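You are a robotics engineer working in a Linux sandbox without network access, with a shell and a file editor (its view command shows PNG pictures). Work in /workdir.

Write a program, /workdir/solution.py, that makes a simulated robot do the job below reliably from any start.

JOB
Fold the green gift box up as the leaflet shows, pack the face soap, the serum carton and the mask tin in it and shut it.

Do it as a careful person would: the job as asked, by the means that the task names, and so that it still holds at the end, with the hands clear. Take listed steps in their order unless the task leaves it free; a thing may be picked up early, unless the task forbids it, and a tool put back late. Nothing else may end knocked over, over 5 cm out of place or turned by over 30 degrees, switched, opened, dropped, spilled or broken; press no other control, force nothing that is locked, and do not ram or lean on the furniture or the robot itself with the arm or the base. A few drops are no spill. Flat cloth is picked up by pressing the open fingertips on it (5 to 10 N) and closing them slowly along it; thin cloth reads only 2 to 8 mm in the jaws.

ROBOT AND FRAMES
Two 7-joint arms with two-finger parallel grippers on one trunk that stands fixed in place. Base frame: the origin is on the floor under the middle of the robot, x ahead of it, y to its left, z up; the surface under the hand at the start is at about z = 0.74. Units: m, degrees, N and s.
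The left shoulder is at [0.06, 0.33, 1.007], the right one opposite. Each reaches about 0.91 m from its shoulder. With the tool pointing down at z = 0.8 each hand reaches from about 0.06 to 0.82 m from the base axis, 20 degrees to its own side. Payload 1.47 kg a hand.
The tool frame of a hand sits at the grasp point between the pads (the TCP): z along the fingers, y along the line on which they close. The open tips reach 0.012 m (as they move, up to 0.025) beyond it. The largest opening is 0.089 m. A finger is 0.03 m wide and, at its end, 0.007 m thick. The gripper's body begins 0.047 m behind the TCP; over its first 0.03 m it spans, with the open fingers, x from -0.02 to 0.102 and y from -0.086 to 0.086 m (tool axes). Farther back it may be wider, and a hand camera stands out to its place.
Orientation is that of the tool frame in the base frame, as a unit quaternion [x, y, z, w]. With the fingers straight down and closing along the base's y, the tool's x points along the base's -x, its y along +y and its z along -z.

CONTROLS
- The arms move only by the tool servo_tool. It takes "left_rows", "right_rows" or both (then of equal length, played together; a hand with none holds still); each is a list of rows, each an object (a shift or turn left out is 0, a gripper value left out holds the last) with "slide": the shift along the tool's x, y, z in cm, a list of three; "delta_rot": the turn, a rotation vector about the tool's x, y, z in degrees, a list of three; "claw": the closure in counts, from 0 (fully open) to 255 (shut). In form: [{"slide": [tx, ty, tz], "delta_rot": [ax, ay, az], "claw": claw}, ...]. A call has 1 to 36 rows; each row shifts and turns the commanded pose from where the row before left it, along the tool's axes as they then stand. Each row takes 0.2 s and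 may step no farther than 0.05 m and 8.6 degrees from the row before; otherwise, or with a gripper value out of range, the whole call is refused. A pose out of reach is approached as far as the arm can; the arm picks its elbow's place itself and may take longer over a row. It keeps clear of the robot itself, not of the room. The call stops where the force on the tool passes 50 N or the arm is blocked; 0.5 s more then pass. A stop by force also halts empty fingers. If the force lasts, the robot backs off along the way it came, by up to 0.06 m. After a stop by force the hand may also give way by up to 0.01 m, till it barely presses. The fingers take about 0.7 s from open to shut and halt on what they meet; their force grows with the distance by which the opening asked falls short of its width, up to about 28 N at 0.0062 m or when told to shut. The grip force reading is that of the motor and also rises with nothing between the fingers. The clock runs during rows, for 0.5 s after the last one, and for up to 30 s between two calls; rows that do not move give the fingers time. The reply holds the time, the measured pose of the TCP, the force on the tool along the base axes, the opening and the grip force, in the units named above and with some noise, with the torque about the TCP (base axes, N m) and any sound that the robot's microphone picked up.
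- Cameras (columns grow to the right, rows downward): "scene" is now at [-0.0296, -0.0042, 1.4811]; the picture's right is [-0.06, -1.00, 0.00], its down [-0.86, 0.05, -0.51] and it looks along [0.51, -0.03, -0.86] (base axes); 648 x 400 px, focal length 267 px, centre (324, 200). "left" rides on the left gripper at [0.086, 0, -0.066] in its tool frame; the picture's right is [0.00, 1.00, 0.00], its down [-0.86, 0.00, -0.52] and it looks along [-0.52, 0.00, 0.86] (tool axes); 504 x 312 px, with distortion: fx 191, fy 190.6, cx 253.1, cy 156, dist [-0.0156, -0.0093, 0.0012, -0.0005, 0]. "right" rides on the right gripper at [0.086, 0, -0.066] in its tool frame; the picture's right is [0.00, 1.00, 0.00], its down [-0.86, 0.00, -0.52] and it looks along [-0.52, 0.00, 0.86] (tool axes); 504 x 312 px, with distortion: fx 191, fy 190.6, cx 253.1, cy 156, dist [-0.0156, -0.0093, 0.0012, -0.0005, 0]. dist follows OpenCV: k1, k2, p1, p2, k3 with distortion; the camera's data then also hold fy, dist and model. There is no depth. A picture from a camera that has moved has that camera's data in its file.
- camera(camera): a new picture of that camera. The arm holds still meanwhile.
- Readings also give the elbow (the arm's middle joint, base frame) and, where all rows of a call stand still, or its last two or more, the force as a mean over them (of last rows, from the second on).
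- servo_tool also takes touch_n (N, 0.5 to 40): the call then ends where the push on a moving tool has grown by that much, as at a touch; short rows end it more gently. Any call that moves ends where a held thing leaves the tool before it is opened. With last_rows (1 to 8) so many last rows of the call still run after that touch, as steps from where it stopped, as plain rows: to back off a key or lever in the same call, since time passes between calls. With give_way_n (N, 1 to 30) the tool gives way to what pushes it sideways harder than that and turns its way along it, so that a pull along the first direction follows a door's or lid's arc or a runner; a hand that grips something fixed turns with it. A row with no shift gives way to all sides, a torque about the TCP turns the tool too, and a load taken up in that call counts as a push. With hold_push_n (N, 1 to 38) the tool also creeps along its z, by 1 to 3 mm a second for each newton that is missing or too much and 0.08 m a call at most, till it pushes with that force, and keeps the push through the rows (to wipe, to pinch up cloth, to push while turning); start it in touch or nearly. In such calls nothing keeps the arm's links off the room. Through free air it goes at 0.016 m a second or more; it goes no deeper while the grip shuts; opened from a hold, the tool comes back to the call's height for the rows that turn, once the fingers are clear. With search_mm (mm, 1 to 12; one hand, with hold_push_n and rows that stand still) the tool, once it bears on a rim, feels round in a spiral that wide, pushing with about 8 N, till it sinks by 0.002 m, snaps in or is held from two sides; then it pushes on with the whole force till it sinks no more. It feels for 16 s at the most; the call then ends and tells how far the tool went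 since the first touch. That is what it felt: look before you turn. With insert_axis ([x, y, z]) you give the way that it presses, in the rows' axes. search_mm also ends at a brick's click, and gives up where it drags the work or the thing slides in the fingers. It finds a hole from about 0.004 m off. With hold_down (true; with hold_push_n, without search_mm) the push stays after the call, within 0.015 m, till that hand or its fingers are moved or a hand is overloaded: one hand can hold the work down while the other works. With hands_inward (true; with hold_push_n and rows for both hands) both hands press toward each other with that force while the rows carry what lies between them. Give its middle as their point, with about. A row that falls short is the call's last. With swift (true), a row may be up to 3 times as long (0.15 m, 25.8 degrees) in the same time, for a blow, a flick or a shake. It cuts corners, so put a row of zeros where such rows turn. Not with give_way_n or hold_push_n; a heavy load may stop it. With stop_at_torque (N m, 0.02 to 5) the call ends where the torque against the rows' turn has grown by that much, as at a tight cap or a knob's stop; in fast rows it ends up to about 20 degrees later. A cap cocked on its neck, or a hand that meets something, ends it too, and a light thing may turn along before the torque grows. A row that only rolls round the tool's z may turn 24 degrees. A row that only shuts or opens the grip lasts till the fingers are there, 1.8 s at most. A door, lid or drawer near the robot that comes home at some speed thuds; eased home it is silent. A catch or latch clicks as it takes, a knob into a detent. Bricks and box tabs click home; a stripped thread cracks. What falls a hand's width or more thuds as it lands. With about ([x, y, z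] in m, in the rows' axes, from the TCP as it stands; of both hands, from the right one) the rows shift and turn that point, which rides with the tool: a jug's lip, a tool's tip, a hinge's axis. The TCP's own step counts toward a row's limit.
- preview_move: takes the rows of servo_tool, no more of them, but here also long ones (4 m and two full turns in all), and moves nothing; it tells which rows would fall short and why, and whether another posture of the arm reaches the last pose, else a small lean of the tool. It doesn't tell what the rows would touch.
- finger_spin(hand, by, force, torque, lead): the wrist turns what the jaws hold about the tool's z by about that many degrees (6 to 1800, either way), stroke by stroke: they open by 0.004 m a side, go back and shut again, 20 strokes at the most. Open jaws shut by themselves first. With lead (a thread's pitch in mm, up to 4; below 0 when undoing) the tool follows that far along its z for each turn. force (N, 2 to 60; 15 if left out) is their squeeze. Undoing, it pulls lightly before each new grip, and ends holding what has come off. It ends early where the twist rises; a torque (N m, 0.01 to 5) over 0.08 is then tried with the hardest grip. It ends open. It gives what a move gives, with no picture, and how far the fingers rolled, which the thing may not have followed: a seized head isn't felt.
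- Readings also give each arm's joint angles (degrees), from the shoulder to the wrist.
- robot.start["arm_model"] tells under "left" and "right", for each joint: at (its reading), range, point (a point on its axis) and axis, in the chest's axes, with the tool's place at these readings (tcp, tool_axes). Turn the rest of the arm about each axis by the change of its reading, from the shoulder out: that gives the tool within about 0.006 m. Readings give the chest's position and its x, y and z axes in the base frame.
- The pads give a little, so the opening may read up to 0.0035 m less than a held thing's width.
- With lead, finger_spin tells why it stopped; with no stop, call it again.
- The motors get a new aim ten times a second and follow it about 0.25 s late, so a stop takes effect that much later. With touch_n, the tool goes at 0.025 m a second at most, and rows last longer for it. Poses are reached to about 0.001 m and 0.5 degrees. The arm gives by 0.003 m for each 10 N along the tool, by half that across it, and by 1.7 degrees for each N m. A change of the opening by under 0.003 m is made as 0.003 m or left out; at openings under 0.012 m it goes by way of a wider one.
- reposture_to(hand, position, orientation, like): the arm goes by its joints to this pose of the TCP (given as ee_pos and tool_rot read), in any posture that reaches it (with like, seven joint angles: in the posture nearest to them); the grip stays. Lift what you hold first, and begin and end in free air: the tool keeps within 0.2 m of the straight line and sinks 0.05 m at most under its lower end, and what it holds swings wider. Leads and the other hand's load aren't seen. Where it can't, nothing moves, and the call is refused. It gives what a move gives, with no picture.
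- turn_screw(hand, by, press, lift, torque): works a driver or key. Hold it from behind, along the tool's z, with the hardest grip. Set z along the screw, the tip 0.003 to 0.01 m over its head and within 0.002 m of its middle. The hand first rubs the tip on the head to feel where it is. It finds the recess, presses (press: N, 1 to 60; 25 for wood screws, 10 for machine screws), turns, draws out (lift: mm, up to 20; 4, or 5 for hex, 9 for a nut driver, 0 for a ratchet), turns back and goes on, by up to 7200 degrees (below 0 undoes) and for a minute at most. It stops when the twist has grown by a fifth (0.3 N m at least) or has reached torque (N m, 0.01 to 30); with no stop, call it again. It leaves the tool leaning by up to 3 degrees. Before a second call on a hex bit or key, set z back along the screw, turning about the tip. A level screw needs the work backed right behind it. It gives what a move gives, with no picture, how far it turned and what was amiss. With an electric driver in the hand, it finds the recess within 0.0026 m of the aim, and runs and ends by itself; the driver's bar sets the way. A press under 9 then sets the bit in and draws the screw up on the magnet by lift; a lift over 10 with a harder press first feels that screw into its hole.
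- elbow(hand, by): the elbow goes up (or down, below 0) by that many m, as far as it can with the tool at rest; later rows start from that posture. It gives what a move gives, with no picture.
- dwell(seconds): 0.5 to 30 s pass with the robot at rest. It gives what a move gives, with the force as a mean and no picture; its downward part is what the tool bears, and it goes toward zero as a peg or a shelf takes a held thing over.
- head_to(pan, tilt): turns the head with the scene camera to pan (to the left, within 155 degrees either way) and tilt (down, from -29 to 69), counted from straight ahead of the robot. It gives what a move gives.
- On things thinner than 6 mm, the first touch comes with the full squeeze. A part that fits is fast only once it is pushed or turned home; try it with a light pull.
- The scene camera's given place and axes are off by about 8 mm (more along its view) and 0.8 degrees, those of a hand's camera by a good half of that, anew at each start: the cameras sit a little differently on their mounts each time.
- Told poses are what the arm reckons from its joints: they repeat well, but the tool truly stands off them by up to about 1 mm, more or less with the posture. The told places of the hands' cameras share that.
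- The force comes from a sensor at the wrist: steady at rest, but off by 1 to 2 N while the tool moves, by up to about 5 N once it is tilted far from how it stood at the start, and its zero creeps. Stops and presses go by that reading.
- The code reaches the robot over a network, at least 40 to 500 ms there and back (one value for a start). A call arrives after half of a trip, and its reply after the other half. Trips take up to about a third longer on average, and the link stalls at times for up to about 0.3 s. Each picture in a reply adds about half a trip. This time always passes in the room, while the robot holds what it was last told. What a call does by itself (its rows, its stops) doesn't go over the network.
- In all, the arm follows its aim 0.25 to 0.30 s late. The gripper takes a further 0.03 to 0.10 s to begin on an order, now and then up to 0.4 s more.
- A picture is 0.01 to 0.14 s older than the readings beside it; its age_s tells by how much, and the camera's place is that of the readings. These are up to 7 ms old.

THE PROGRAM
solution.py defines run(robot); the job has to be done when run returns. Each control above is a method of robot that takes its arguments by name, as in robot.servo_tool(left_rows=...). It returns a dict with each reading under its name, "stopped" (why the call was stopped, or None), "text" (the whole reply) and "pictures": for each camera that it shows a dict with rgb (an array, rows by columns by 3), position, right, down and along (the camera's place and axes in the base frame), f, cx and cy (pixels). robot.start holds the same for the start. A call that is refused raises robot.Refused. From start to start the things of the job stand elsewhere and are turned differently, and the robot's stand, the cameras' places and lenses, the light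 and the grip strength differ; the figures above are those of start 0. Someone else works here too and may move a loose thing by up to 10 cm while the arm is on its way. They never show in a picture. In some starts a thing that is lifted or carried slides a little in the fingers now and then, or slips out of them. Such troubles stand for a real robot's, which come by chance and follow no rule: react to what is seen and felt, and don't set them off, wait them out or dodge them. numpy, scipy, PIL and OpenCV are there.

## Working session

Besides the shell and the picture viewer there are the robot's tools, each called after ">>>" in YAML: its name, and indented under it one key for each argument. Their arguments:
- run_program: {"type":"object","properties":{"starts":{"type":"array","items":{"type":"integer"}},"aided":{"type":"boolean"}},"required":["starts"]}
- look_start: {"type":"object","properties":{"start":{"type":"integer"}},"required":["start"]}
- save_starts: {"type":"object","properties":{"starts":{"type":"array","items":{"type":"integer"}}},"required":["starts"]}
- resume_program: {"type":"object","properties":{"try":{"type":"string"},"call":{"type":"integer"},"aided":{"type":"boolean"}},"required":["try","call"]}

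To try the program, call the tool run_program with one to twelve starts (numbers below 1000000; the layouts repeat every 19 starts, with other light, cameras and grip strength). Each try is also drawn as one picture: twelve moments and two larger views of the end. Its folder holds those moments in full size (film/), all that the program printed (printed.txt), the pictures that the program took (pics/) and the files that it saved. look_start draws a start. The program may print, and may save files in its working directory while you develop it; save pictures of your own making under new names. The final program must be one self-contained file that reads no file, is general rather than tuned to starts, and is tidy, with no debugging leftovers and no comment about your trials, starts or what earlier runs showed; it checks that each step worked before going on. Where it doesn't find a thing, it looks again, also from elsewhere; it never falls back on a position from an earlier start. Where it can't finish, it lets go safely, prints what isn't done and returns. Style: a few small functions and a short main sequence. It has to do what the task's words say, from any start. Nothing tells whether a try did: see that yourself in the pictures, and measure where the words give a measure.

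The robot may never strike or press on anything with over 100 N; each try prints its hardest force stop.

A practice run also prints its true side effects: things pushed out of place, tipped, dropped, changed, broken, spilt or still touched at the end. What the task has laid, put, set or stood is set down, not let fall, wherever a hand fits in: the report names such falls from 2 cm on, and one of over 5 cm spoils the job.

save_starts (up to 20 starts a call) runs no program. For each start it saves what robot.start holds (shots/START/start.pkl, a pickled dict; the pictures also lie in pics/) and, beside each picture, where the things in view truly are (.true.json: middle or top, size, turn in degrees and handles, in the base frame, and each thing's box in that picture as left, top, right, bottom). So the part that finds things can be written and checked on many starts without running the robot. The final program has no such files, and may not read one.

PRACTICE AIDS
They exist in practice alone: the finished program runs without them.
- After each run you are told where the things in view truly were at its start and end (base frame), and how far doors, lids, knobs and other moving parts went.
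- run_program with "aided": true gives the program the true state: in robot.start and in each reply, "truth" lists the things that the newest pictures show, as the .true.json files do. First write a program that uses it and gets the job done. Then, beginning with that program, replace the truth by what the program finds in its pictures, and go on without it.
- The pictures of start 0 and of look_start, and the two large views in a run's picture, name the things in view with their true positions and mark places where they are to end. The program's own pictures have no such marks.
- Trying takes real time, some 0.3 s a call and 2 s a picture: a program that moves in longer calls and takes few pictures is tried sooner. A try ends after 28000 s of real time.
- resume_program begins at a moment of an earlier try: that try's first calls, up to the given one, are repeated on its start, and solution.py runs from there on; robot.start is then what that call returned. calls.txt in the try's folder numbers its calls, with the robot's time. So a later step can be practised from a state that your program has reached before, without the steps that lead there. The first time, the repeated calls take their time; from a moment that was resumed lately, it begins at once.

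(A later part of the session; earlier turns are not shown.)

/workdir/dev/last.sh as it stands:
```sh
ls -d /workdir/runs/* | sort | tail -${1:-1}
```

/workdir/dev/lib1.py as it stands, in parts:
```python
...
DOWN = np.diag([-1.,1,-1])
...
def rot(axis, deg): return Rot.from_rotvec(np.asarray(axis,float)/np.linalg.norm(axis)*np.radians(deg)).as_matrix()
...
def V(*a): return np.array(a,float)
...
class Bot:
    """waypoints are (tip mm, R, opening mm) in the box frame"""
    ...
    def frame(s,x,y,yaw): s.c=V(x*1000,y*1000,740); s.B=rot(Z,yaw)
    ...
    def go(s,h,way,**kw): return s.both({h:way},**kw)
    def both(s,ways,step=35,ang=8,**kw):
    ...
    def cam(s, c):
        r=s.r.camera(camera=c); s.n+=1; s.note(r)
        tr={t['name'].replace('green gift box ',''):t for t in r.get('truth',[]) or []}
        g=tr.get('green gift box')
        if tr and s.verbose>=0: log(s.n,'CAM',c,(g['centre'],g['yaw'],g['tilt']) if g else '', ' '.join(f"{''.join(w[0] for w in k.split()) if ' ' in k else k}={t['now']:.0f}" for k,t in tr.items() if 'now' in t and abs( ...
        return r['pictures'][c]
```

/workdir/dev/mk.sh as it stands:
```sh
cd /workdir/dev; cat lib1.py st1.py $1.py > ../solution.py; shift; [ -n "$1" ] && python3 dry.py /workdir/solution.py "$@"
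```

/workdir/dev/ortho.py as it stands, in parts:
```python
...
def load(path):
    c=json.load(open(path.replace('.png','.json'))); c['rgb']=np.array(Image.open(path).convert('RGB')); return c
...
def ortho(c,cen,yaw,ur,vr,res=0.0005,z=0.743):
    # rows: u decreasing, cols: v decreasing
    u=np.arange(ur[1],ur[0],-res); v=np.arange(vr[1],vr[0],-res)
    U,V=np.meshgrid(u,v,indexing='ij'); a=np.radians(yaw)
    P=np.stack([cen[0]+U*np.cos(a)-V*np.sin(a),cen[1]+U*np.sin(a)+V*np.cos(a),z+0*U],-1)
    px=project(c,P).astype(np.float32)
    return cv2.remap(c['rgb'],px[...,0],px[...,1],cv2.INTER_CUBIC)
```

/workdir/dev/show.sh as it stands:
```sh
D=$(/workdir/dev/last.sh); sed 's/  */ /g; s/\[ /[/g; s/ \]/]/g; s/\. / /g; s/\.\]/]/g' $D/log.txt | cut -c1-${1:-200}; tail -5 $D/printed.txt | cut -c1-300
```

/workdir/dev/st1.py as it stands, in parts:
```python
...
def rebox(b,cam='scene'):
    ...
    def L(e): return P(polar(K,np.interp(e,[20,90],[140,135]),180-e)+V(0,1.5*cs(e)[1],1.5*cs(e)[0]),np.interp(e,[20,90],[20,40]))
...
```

```bash
cd /workdir/dev
cat lay.py ortho.py; python3 - <<'E'
import json,numpy as np
BP=np.load('/workdir/dev/boxposes.npy'); L=json.load(open('/workdir/dev/leaf.json'))
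for i in range(19):
    T={}
    for c in ('scene','left','right'):
        for t in json.load(open(f'/workdir/shots/{i}/pics/000_{c}.true.json'))['things']: T[t['name']]=t
    tr=T.get('white goods tray')
    print(i,np.round(BP[i,:2],3),round(np.degrees(BP[i,2])),'leaf',np.round(L.get(str(i),[0]),2),'tray',tr and (tr['centre'][:2],tr['yaw']),[ (T[n]['centre'][:2],T[n]['yaw']) for n in ('face soap','mask tin') if n in T])
E
```

```text
from ortho import *
BP=np.load('boxposes.npy'); out=[]
for i in range(19):
    c=load(f'../shots/{i}/pics/000_scene.png')
    im=ortho(c,(0,0),0,(0.05,0.95),(-0.55,0.75),res=0.0036,z=0.741).copy()
    def px(x,y): return (int((0.75-y)/.0036),int((0.95-x)/.0036))
    for y in (.33,-.33):
        cv2.circle(im,px(.06,y),int(.70/.0036),(255,0,0) if y>0 else (0,0,255),1); cv2.circle(im,px(.06,y),int(.2/.0036),(255,0,0) if y>0 else (0,0,255),1)
    cv2.putText(im,str(i),(5,20),0,.7,(255,255,0),2)
    out.append(im)
out.append(out[0]*0)
Image.fromarray(np.vstack([np.hstack(out[k:k+4]) for k in range(0,20,4)])).save('../tmp/a.png')
import numpy as np, json, cv2
from PIL import Image
def load(path):
    c=json.load(open(path.replace('.png','.json'))); c['rgb']=np.array(Image.open(path).convert('RGB')); return c
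def project(c,P):
    d=np.asarray(P,float)-np.array(c['position'])
    z=d@np.array(c['along']); x=d@np.array(c['right'])/z; y=d@np.array(c['down'])/z
    if 'dist' in c:
        k1,k2,p1,p2,k3=c['dist']; r=x*x+y*y; g=1+k1*r+k2*r*r+k3*r**3
        x,y=x*g+2*p1*x*y+p2*(r+2*x*x), y*g+p1*(r+2*y*y)+2*p2*x*y
        x=np.where((r>4)|(z<0),-99,x)
    return np.stack([c['f']*x+c['cx'],c.get('fy',c['f'])*y+c['cy']],-1)
def ortho(c,cen,yaw,ur,vr,res=0.0005,z=0.743):
    # rows: u decreasing, cols: v decreasing
    u=np.arange(ur[1],ur[0],-res); v=np.arange(vr[1],vr[0],-res)
    U,V=np.meshgrid(u,v,indexing='ij'); a=np.radians(yaw)
    P=np.stack([cen[0]+U*np.cos(a)-V*np.sin(a),cen[1]+U*np.sin(a)+V*np.cos(a),z+0*U],-1)
    px=project(c,P).astype(np.float32)
    return cv2.remap(c['rgb'],px[...,0],px[...,1],cv2.INTER_CUBIC)
0 [0.404 0.169] 0 leaf [  0.73   0.13 -95.  ] tray ([0.398, -0.194], -84.0) [([0.313, -0.203], -78.0), ([0.482, -0.184], -84.0)]
1 [0.462 0.258] 13 leaf [0] tray ([0.453, -0.126], -107.0) [([0.372, -0.1], -101.0), ([0.534, -0.151], -107.0)]
2 [0.565 0.212] 6 leaf [0] tray ([0.54, -0.16], -102.0) [([0.457, -0.143], -96.0), ([0.623, -0.178], -102.0)]
3 [0.439 0.148] -9 leaf [0] tray None [([0.374, -0.224], -72.0), ([0.54, -0.189], -78.0)]
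4 [0.493 0.227] 19 leaf [0] tray ([0.51, -0.112], -80.0) [([0.426, -0.127], -74.0), ([0.593, -0.096], -80.0)]
5 [0.388 0.259] 0 leaf [0] tray ([0.369, -0.121], -101.0) [([0.286, -0.104], -95.0), ([0.453, -0.138], -101.0)]
6 [0.401 0.088] 8 leaf [0] tray ([0.385, -0.266], -97.0) [([0.3, -0.256], -91.0), ([0.469, -0.276], -97.0)]
7 [0.513 0.113] 0 leaf [0] tray ([0.482, -0.29], -97.0) [([0.398, -0.279], -91.0), ([0.567, -0.3], -97.0)]
8 [0.404 0.211] 8 leaf [  0.71   0.21 -89.  ] tray ([0.384, -0.167], -96.0) [([0.299, -0.158], -90.0), ([0.468, -0.176], -96.0)]
9 [0.507 0.128] 4 leaf [0] tray ([0.521, -0.238], -89.0) [([0.436, -0.239], -83.0), ([0.606, -0.238], -89.0)]
10 [0.45  0.153] 33 leaf [0] tray ([0.423, -0.242], -88.0) [([0.338, -0.244], -82.0), ([0.508, -0.239], -88.0)]
11 [0.396 0.205] 9 leaf [  0.74   0.22 -92.  ] tray ([0.409, -0.14], -87.0) [([0.324, -0.144], -81.0), ([0.494, -0.135], -87.0)]
12 [0.397 0.253] -14 leaf [  0.76   0.24 -81.  ] tray ([0.378, -0.137], -84.0) [([0.294, -0.146], -78.0), ([0.463, -0.129], -84.0)]
13 [0.399 0.257] 20 leaf [0] tray ([0.414, -0.116], -95.0) [([0.33, -0.109], -89.0), ([0.499, -0.124], -95.0)]
14 [0.449 0.279] 15 leaf [0] tray ([0.42, -0.063], -101.0) [([0.336, -0.047], -95.0), ([0.503, -0.08], -101.0)]
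15 [0.461 0.164] -19 leaf [0] tray ([0.459, -0.216], -95.0) [([0.374, -0.209], -89.0), ([0.544, -0.223], -95.0)]
16 [0.447 0.11 ] 0 leaf [0] tray ([0.45, -0.244], -96.0) [([0.366, -0.236], -90.0), ([0.535, -0.253], -96.0)]
17 [0.413 0.263] -9 leaf [   0.72    0.27 -103.  ] tray ([0.405, -0.118], -75.0) [([0.323, -0.139], -69.0), ([0.487, -0.096], -75.0)]
18 [0.467 0.277] -14 leaf [0] tray ([0.456, -0.082], -88.0) [([0.371, -0.085], -82.0), ([0.541, -0.079], -88.0)]
```

```bash
cd /workdir/dev; python3 lay.py; python3 -c "
from PIL import Image; print(Image.open('/workdir/tmp/a.png').size)"
```

```text
(1448, 1250)
```

View /workdir/tmp/a.png

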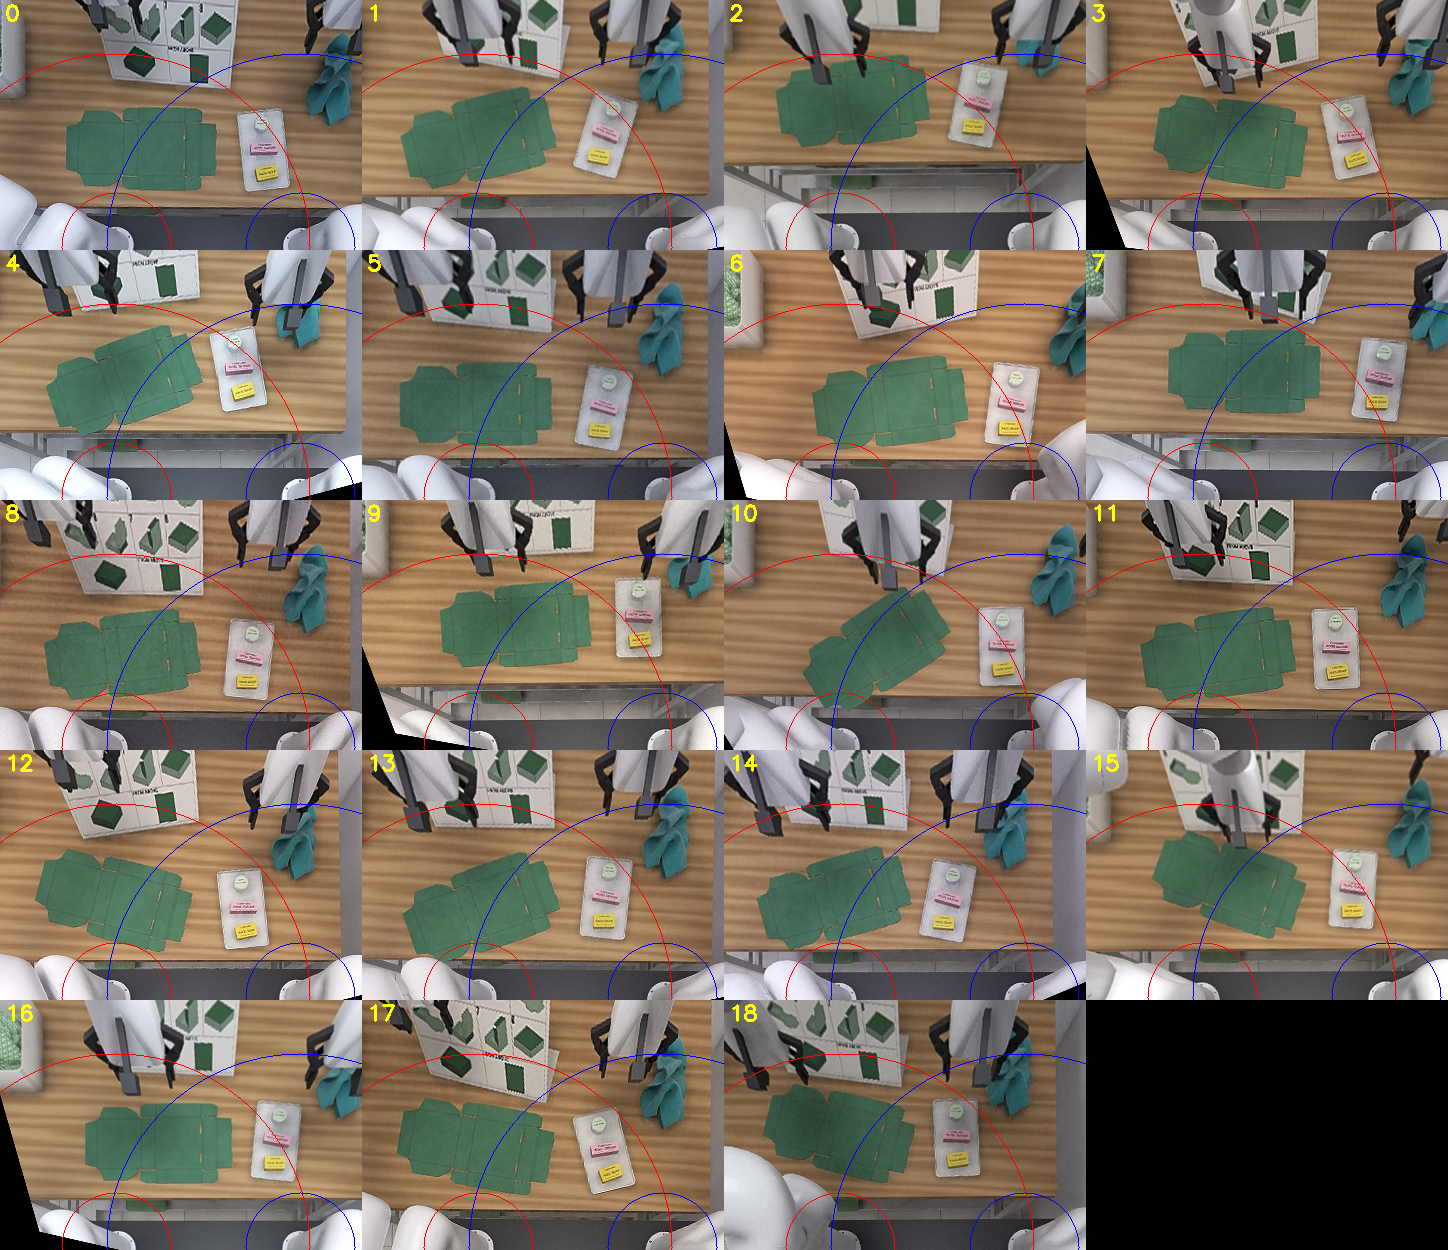

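```bash
cd /workdir/dev; cat > e26.py <<'E'
def run(robot):
    b = Bot(robot); rebox(b); b.verbose=1
    P={'left':V(30,180,0),'right':V(0,-110,0)}
    W={h:b.c+b.B@P[h]-V(0,0,740) for h in P}
    goal={h:V(420,120,0)+P[h] for h in P}
    b.frame(0,0,0)
    R={'left':rot(X,-15)@DOWN,'right':rot(X,15)@DOWN}
    b.both({h:[(W[h]+Z*120,R[h],0),(W[h]+Z*12,R[h],0),(W[h]+Z*12,R[h],0)] for h in P})
    b.both({h:[(W[h]+Z*0,R[h],0)]*3 for h in P},step=5)
    for k in (0.2,0.5,1):
        b.both({h:[(W[h]+(goal[h]-W[h])*k,R[h],0)] for h in P},step=10)
        b.cam('scene')
    b.both({h:[(goal[h]+Z*100,R[h],0)] for h in P})
    b.cam('scene')
E
sh mk.sh e26 10
```

```text
10 r-reach -5 @2; rupper-pole 0 @6,8,10; relbow-pole 0 @8,10; rfore-pole 4 @10
```

>>> run_program:
  starts: [10]
  aided: true

```text
start 10: the program ran to its end; ended at 14 s after 11 calls; force stops 0; side effects: none; picture: runs/044_start10/film.png
truly, at the start (base frame, m): green gift box middle [0.45, 0.153, 0.741], turned 33.0 degrees; face soap middle [0.338, -0.244, 0.754], turned -82.0 degrees; green gift box inside top [0.449, 0.154, 0.743], turned 33.0 degrees; serum carton middle [0.423, -0.242, 0.755], turned -93.0 degrees; mask tin middle [0.508, -0.239, 0.754], turned -88.0 degrees; green gift box left side middle [0.348, 0.086, 0.741], turned to 0.0 degrees (shut 90.0, open 0.0); green gift box left front ear middle [0.41, -0.008, 0.741], turned to -0.0 degrees (shut 90.0, open 0.0); green gift box front wall middle [0.512, 0.059, 0.741], turned to -0.0 degrees (shut 90.0, open 0.0); green gift box left back ear middle [0.287, 0.18, 0.741], turned to 0.0 degrees (shut 90.0, open 0.0); white goods tray middle [0.423, -0.242, 0.745], turned -88.0 degrees; green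 gift box wall top middle [0.527, 0.035, 0.741], turned to -0.0 degrees (shut 90.0, open 0.0); green gift box back wall middle [0.388, 0.247, 0.741], turned to -0.0 degrees (shut 90.0, open 0.0); green gift box inner wall middle [0.543, 0.011, 0.741], turned to -0.0 degrees (shut 90.0, open 0.0); green gift box right side middle [0.552, 0.22, 0.741], turned to 0.0 degrees (shut 90.0, open 0.0); green gift box right front ear middle [0.614, 0.126, 0.741], turned to -0.0 degrees (shut 90.0, open 0.0); green gift box left lid wing middle [0.234, 0.278, 0.741], turned to 0.0 degrees (shut 90.0, open 0.0)
truly, at the end (base frame, m): green gift box middle [0.457, 0.126, 0.742], turned 18.0 degrees; face soap middle [0.338, -0.244, 0.754], turned -82.0 degrees; green gift box inside top [0.456, 0.128, 0.743], turned 18.0 degrees; serum carton middle [0.423, -0.242, 0.755], turned -93.0 degrees; mask tin middle [0.508, -0.239, 0.754], turned -88.0 degrees; green gift box left front ear middle [0.377, -0.019, 0.742], turned to 0.1 degrees (shut 90.0, open 0.0); green gift box lid middle [0.388, 0.334, 0.741], turned to 0.0 degrees (shut 90.0, open 0.0); green gift box front wall middle [0.492, 0.02, 0.741], turned to 0.0 degrees (shut 90.0, open 0.0); green gift box back wall middle [0.422, 0.233, 0.742], turned to -0.0 degrees (shut 90.0, open 0.0); green gift box right lid wing middle [0.493, 0.373, 0.742], turned to 0.3 degrees (shut 90.0, open 0.0); green gift box wall top middle [0.501, -0.008, 0.742], turned to 0.2 degrees (shut 90.0, open 0.0); green gift box right back ear middle [0.538, 0.271, 0.742], turned to 0.1 degrees (shut 90.0, open 0.0); green gift box inner wall middle [0.51, -0.035, 0.742], turned to 0.0 degrees (shut 90.0, open 0.0); green gift box left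 side middle [0.341, 0.088, 0.742], turned to 0.1 degrees (shut 90.0, open 0.0); green gift box lid flap middle [0.356, 0.432, 0.742], turned to 0.4 degrees (shut 90.0, open 0.0); green gift box left lid wing middle [0.281, 0.302, 0.742], turned to 0.5 degrees (shut 90.0, open 0.0)
truly, parts that move: green gift box left side turns from 90 (shut) to 0 (open) degrees: 0 at the start, 0 to 0.1 on the way, 0.1 at the end; green gift box left front ear turns from 90 (shut) to 0 (open) degrees: -0 at the start, -0 to 0.1 on the way, 0.1 at the end; green gift box front wall turns from 90 (shut) to 0 (open) degrees: -0 at the start, -0 to -0 on the way, 0 at the end; green gift box left back ear turns from 90 (shut) to 0 (open) degrees: 0 at the start, 0 to 0 on the way, 0 at the end; green gift box wall top turns from 90 (shut) to 0 (open) degrees: -0 at the start, -0 to 0.2 on the way, 0.2 at the end; green gift box back wall turns from 90 (shut) to 0 (open) degrees: -0 at the start, -0 to -0 on the way, -0 at the end; green gift box inner wall turns from 90 (shut) to 0 (open) degrees: -0 at the start, -0 to -0 on the way, 0 at the end; green gift box right side turns from 90 (shut) to 0 (open) degrees: 0 at the start, 0 to 0 on the way, 0 at the end
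```

```bash
cd /workdir/dev; sh show.sh
```

```text
1 CAM scene ([0.45, 0.153, 0.741], 33.0, 0) 
2 L [376.6 320.4 11.6] e [0.1 0.4 -0.5] F [0.3 0 0.5] w 0.0 
2 R [509.4 60.9 10.8] e [-0.8 -0 -1.2] F [-0.1 0 0.5] w 0.0 
3 L [376.6 320.2 3.2] e [0.2 0.2 3.1] F [-3.2 0.8 12.4] w 0.0 
3 R [509.9 60.6 4.2] e [-0.4 -0.3 4.2] F [-3.3 -0.8 8.4] w 0.0 
4 L [390.8 315.5 2.8] e [-0.2 -0.5 2.8] F [-6.5 1.1 14.4] w 0.0 
4 R [494.5 51.2 4.6] e [2.1 0.4 4.5] F [3.3 1.7 6.5] w 0.0 
5 CAM scene ([0.451, 0.147, 0.741], 31.0, 0) 
6 L [413.2 309.2 3] e [0.1 -0.8 3] F [-6 0.6 14.1] w 0.0 
6 R [467.7 36.4 4.5] e [2.4 0.8 4.4] F [3.7 2 7.1] w 0.0 
7 CAM scene ([0.452, 0.139, 0.741], 26.0, 0) 
8 L [450.3 299 3.1] e [0.4 -0.9 3] F [-5.3 0.4 12.6] w 0.0 
8 R [423.3 11.4 4.6] e [3.1 1.1 4.5] F [3.7 2.7 7.6] w 0.0 
9 CAM scene ([0.457, 0.126, 0.741], 18.0, 0) 
10 L [450.7 301 99.2] e [0.7 1 -0.8] F [0.6 0.7 0.5] w 0.0 
10 R [419.1 9.9 99.3] e [-0.9 -0.2 -0.7] F [0.1 0.6 0.1] w 0.0 
11 CAM scene ([0.457, 0.126, 0.742], 18.0, 0) 
```

```bash
cd /workdir/dev; cat > e26.py <<'E'
def run(robot):
    b = Bot(robot); rebox(b); b.verbose=1
    h='left'; s=1
    for R,w,low in ((DOWN,0,3),(DOWN,40,3),(DOWN,88,3),(rot(Y,20)@DOWN,0,8.3),(rot(Y,5)@DOWN,20,4.3)):
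        s=-s
        b.go(h,[((0,80,60),R,w)]+[((0,80,low+4),R,w)]*3)
        b.go(h,[((0,80,low-4.5),R,w)]*3,step=5)
        b.go(h,[((30*s,80,low-4.5),R,w)],step=10)
        b.go(h,[((30*s,80,60),R,w)])
        rebox(b,'scene')
E
sh mk.sh e26
```

```text
(no output)
```

>>> run_program:
  starts: [0]
  aided: true

```text
start 0: the program ran to its end; ended at 35 s after 27 calls; force stops 1, the hardest at 50 N; side effects: none; picture: runs/045_start0/film.png
truly, at the start (base frame, m): green gift box middle [0.404, 0.169, 0.741], turned 0.0 degrees; face soap middle [0.313, -0.203, 0.754], turned -78.0 degrees; green gift box inside top [0.404, 0.171, 0.743], turned 0.0 degrees; serum carton middle [0.398, -0.194, 0.755], turned -89.0 degrees; mask tin middle [0.482, -0.184, 0.754], turned -84.0 degrees; gift box leaflet middle [0.73, 0.128, 0.873], turned -95.0 degrees; green gift box right side middle [0.526, 0.168, 0.741], turned to 0.0 degrees (shut 90.0, open 0.0); green gift box right back ear middle [0.527, 0.28, 0.741], turned to 0.0 degrees (shut 90.0, open 0.0); green gift box right front ear middle [0.525, 0.056, 0.741], turned to -0.0 degrees (shut 90.0, open 0.0); green gift box back wall middle [0.405, 0.281, 0.741], turned to -0.0 degrees (shut 90.0, open 0.0); white goods tray middle [0.398, -0.194, 0.745], turned -84.0 degrees; green gift box right lid wing middle [0.518, 0.391, 0.741], turned to 0.0 degrees (shut 90.0, open 0.0); green gift box front wall middle [0.403, 0.057, 0.741], turned to -0.0 degrees (shut 90.0, open 0.0); green gift box lid middle [0.406, 0.388, 0.741], turned to 0.0 degrees (shut 90.0, open 0.0); green gift box wall top middle [0.403, 0.028, 0.741], turned to -0.0 degrees (shut 90.0, open 0.0); towel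 middle [0.622, -0.438, 0.761], its own corners [[0.533, -0.406, 0.743], [0.656, -0.481, 0.743], [0.767, -0.458, 0.743], [0.54, -0.37, 0.743]], 26% lying open
truly, at the end (base frame, m): green gift box middle [0.388, 0.162, 0.742], turned 0.0 degrees; face soap middle [0.313, -0.203, 0.754], turned -78.0 degrees; green gift box inside top [0.388, 0.164, 0.743], turned 0.0 degrees; serum carton middle [0.398, -0.194, 0.755], turned -89.0 degrees; mask tin middle [0.482, -0.184, 0.754], turned -84.0 degrees; green gift box back wall middle [0.388, 0.275, 0.742], turned to 0.0 degrees (shut 90.0, open 0.0); green gift box left back ear middle [0.266, 0.274, 0.742], turned to 0.3 degrees (shut 90.0, open 0.0); green gift box right back ear middle [0.51, 0.275, 0.742], turned to 0.2 degrees (shut 90.0, open 0.0); green gift box left side middle [0.266, 0.162, 0.742], turned to 0.4 degrees (shut 90.0, open 0.0); green gift box lid middle [0.387, 0.382, 0.742], turned to -0.0 degrees (shut 90.0, open 0.0); green gift box right side middle [0.51, 0.163, 0.742], turned to 0.3 degrees (shut 90.0, open 0.0); green gift box left lid wing middle [0.275, 0.385, 0.742], turned to 0.2 degrees (shut 90.0, open 0.0); green gift box right lid wing middle [0.499, 0.385, 0.742], turned to 0.2 degrees (shut 90.0, open 0.0); green gift box front wall middle [0.388, 0.05, 0.742], turned to -0.0 degrees (shut 90.0, open 0.0); green gift box wall top middle [0.389, 0.021, 0.742], turned to 0.0 degrees (shut 90.0, open 0.0); green gift box left front ear middle [0.266, 0.05, 0.742], turned to -0.0 degrees (shut 90.0, open 0.0)
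truly, parts that move: green gift box right side turns from 90 (shut) to 0 (open) degrees: 0 at the start, 0 to 0.3 on the way, 0.3 at the end; green gift box right back ear turns from 90 (shut) to 0 (open) degrees: 0 at the start, 0 to 0.2 on the way, 0.2 at the end; green gift box right front ear turns from 90 (shut) to 0 (open) degrees: -0 at the start, -0 to -0 on the way, -0 at the end; green gift box back wall turns from 90 (shut) to 0 (open) degrees: -0 at the start, -0 to 0.1 on the way, 0 at the end; green gift box right lid wing turns from 90 (shut) to 0 (open) degrees: 0 at the start, 0 to 0.2 on the way, 0.2 at the end; green gift box front wall turns from 90 (shut) to 0 (open) degrees: -0 at the start, -0 to 0.1 on the way, -0 at the end; green gift box lid turns from 90 (shut) to 0 (open) degrees: 0 at the start, 0 to 0 on the way, -0 at the end; green gift box wall top turns from 90 (shut) to 0 (open) degrees: -0 at the start, -0 to -0 on the way, 0 at the end
```

```bash
cd /workdir/dev; sh show.sh
```

```text
1 CAM scene ([0.404, 0.169, 0.741], 0.0, 0) 
2 L [-0.9 79.9 6.6] e [-0.9 -0.2 -0.4] F [0 0 0.2] w 0.0 
3 L [0.4 80.1 2.3] e [0.4 -0.1 3.8] F [-4 2.7 13] w 0.0 
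4 L [-25.2 79.5 2.6] e [4.6 -0.5 4.1] F [3.8 0.1 9.7] w 0.0 
5 L [-30.4 80.2 59.6] e [-0.4 0.1 -0.4] F [0.3 0.4 0] w 0.0 
6 CAM scene ([0.388, 0.168, 0.741], 0.0, 0) 
7 L [-0.3 80.4 7.2] e [-0.3 0.3 0.2] F [-0.3 0.3 0] w 39.9 
8 L [0.1 80.1 2.5] e [0.1 0 4] F [-3.7 1.9 13.5] w 40.8 
9 L [22.1 78.7 3.2] e [-7.8 -1.3 4.7] F [-0.4 1.5 3.3] w 39.9 
 9 stopped in row 3 (left hand): the force on the tool passed its limit at 50 N (the readings are from after the stop); the commanded pose is now the measured one
10 L [29.8 79.5 59] e [-0.3 -0.5 -1] F [-0.3 -0.2 -0.1] w 39.9 
11 CAM scene ([0.405, 0.166, 0.741], 0.0, 0) 
12 L [-0.6 79.4 6.3] e [-0.6 -0.6 -0.8] F [-0.1 -0.1 0] w 88.4 
13 L [0.2 78.9 2.2] e [0.2 -1.1 3.5] F [-4.4 1.9 15.3] w 89.2 
14 L [-27.7 79.3 0.7] e [2.3 -0.7 2] F [-1 0.7 14.3] w 90.4 
15 L [-30.6 79.8 58.4] e [-0.6 -0.2 -1.8] F [-0.2 0.4 -0.4] w 88.7 
 15 stopped in row 2 (left hand): the held thing left the tool; the commanded pose is now the measured one
16 L [-30.5 79.6 60.5] e [-0.5 -0.4 0.3] F [-0.1 0.2 -0.1] w 88.7 
16 R [58.1 -434.9 278.7] e [0 0.1 -0.1] F [0.1 0.2 -0.1] w 88.7 
17 CAM scene ([0.386, 0.165, 0.741], 0.0, 0) 
18 L [-0.2 80.2 11.9] e [-0.2 0.1 -0.4] F [-0.3 0 0.1] w 0.0 
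19 L [-0 79.9 7.6] e [-0.1 -0.3 3.8] F [-3.4 2.4 10.5] w 0.0 
20 L [29.3 79.5 7.4] e [-0.7 -0.7 3.6] F [-5.2 0.1 10.9] w 0.0 
21 L [29.6 80.5 60.2] e [-0.5 0.4 0.2] F [0 -0.1 0.2] w 0.0 
22 CAM scene ([0.405, 0.164, 0.741], 0.0, 0) 
23 L [0.4 80.3 8.5] e [0.4 0.3 0.2] F [0 0.2 0] w 20.1 
24 L [0.6 80 3.7] e [0.6 0 3.8] F [-4.4 2 11.6] w 20.4 
25 L [-24.2 79.5 3.4] e [5.4 -0.4 3.6] F [4.5 0.3 9.8] w 20.1 
26 L [-30.1 79.5 59.8] e [-0.1 -0.5 -0.2] F [0.1 -0.2 -0.3] w 20.1 
27 CAM scene ([0.388, 0.162, 0.742], 0.0, 0) 
```

```bash
cd /workdir/dev
cat > cstat.py <<'E'
from ortho import *
BP=np.load('boxposes.npy')
for i in range(19):
    c=load(f'../shots/{i}/pics/000_scene.png')
    T={}
    for cam in ('scene','left','right'):
        for t in json.load(open(f'/workdir/shots/{i}/pics/000_{cam}.true.json'))['things']: T[t['name']]=t
    def med(ur,vr,cen=BP[i,:2],yaw=np.degrees(BP[i,2]),z=.743): return np.median(ortho(c,cen,yaw,ur,vr,res=.002,z=z).reshape(-1,3),0).astype(int)
    s=''
    for n in ('face soap','serum carton','mask tin'):
        s+=str(med((-.01,.01),(-.015,.015),T[n]['centre'][:2],0,.765))
    tr=np.mean([T[n]['centre'][:2] for n in ('serum carton','mask tin')],0)
    print(i,med((-.08,.08),(-.07,.07)),med((-.08,.08),(-.25,-.215)),med((-.005,.005),(-.04,.04),tr,0),s)
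E
python3 cstat.py
```

```text
0 [ 67 109  93] [147 120  93] [166 163 176] [189 178  80][181 147 170][179 199 189]
1 [ 67 106  84] [170 138 101] [173 167 171] [206 192  91][191 156 170][170 183 165]
2 [62 97 74] [155 123  87] [175 139 147] [144 131  72][109  82  87][131 130 129]
3 [ 68 105  80] [159 123  86] [156 150 146] [198 179  77][167 132 137][174 180 159]
4 [ 74 122 100] [180 152 115] [202 198 210] [228 220 109][218 185 205][212 233 220]
5 [ 67 108  89] [147 118  90] [160 156 167] [189 177  79][177 145 162][161 176 164]
6 [ 87 129 100] [192 148 105] [217 198 200] [236 208  87][218 169 179][218 217 200]
7 [61 96 78] [158 126  94] [156 153 161] [182 167  77][161 128 143][165 177 167]
8 [ 76 115  90] [168 129  94] [185 177 177] [216 192  89][190 172 177][165 159 157]
9 [ 75 115  87] [179 140  97] [163 156 151] [206 184  84][174 137 142][190 200 171]
10 [61 94 76] [165 130  96] [177 173 177] [185 167  75][175 138 152][184 195 177]
11 [ 69 106  82] [154 120  85] [182 176 172] [198 177  78][188 150 158][188 196 173]
12 [ 84 128 100] [184 143 103] [204 199 197] [231 211  85][196 158 168][195 204 186]
13 [ 76 117  91] [175 139 100] [187 183 182] [206 187  83][191 154 164][183 190 173]
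14 [ 66 102  85] [163 128  97] [157 154 161] [201 186 102][172 162 173][160 165 164]
15 [ 66 101  77] [171 132  94] [195 191 187] [223 200  87][194 177 178][196 200 185]
16 [ 74 117  93] [180 148 108] [163 164 164] [222 208 101][179 161 168][181 193 181]
17 [ 74 112  85] [164 125  87] [182 175 171] [213 191  79][181 146 149][188 198 168]
18 [56 87 68] [133 104  74] [116 114 112] [168 152  67][140 111 119][141 151 132]
```

```bash
cd /workdir/dev; python3 - <<'E'
from ortho import *
BP=np.load('boxposes.npy'); acc=[]
for i in (0,5,6,7,8,9,11,12,14,16,17):
    c=load(f'../shots/{i}/pics/000_left.png')
    im=ortho(c,BP[i,:2],np.degrees(BP[i,2]),(-.16,.16),(-.21,.36),res=.0005)
    if i in (5,14): acc.append(im)
im=np.vstack(acc).copy()
Image.fromarray(im).save('../tmp/a.png'); print(im.shape)
E
```

```text
(1280, 1140, 3)
```

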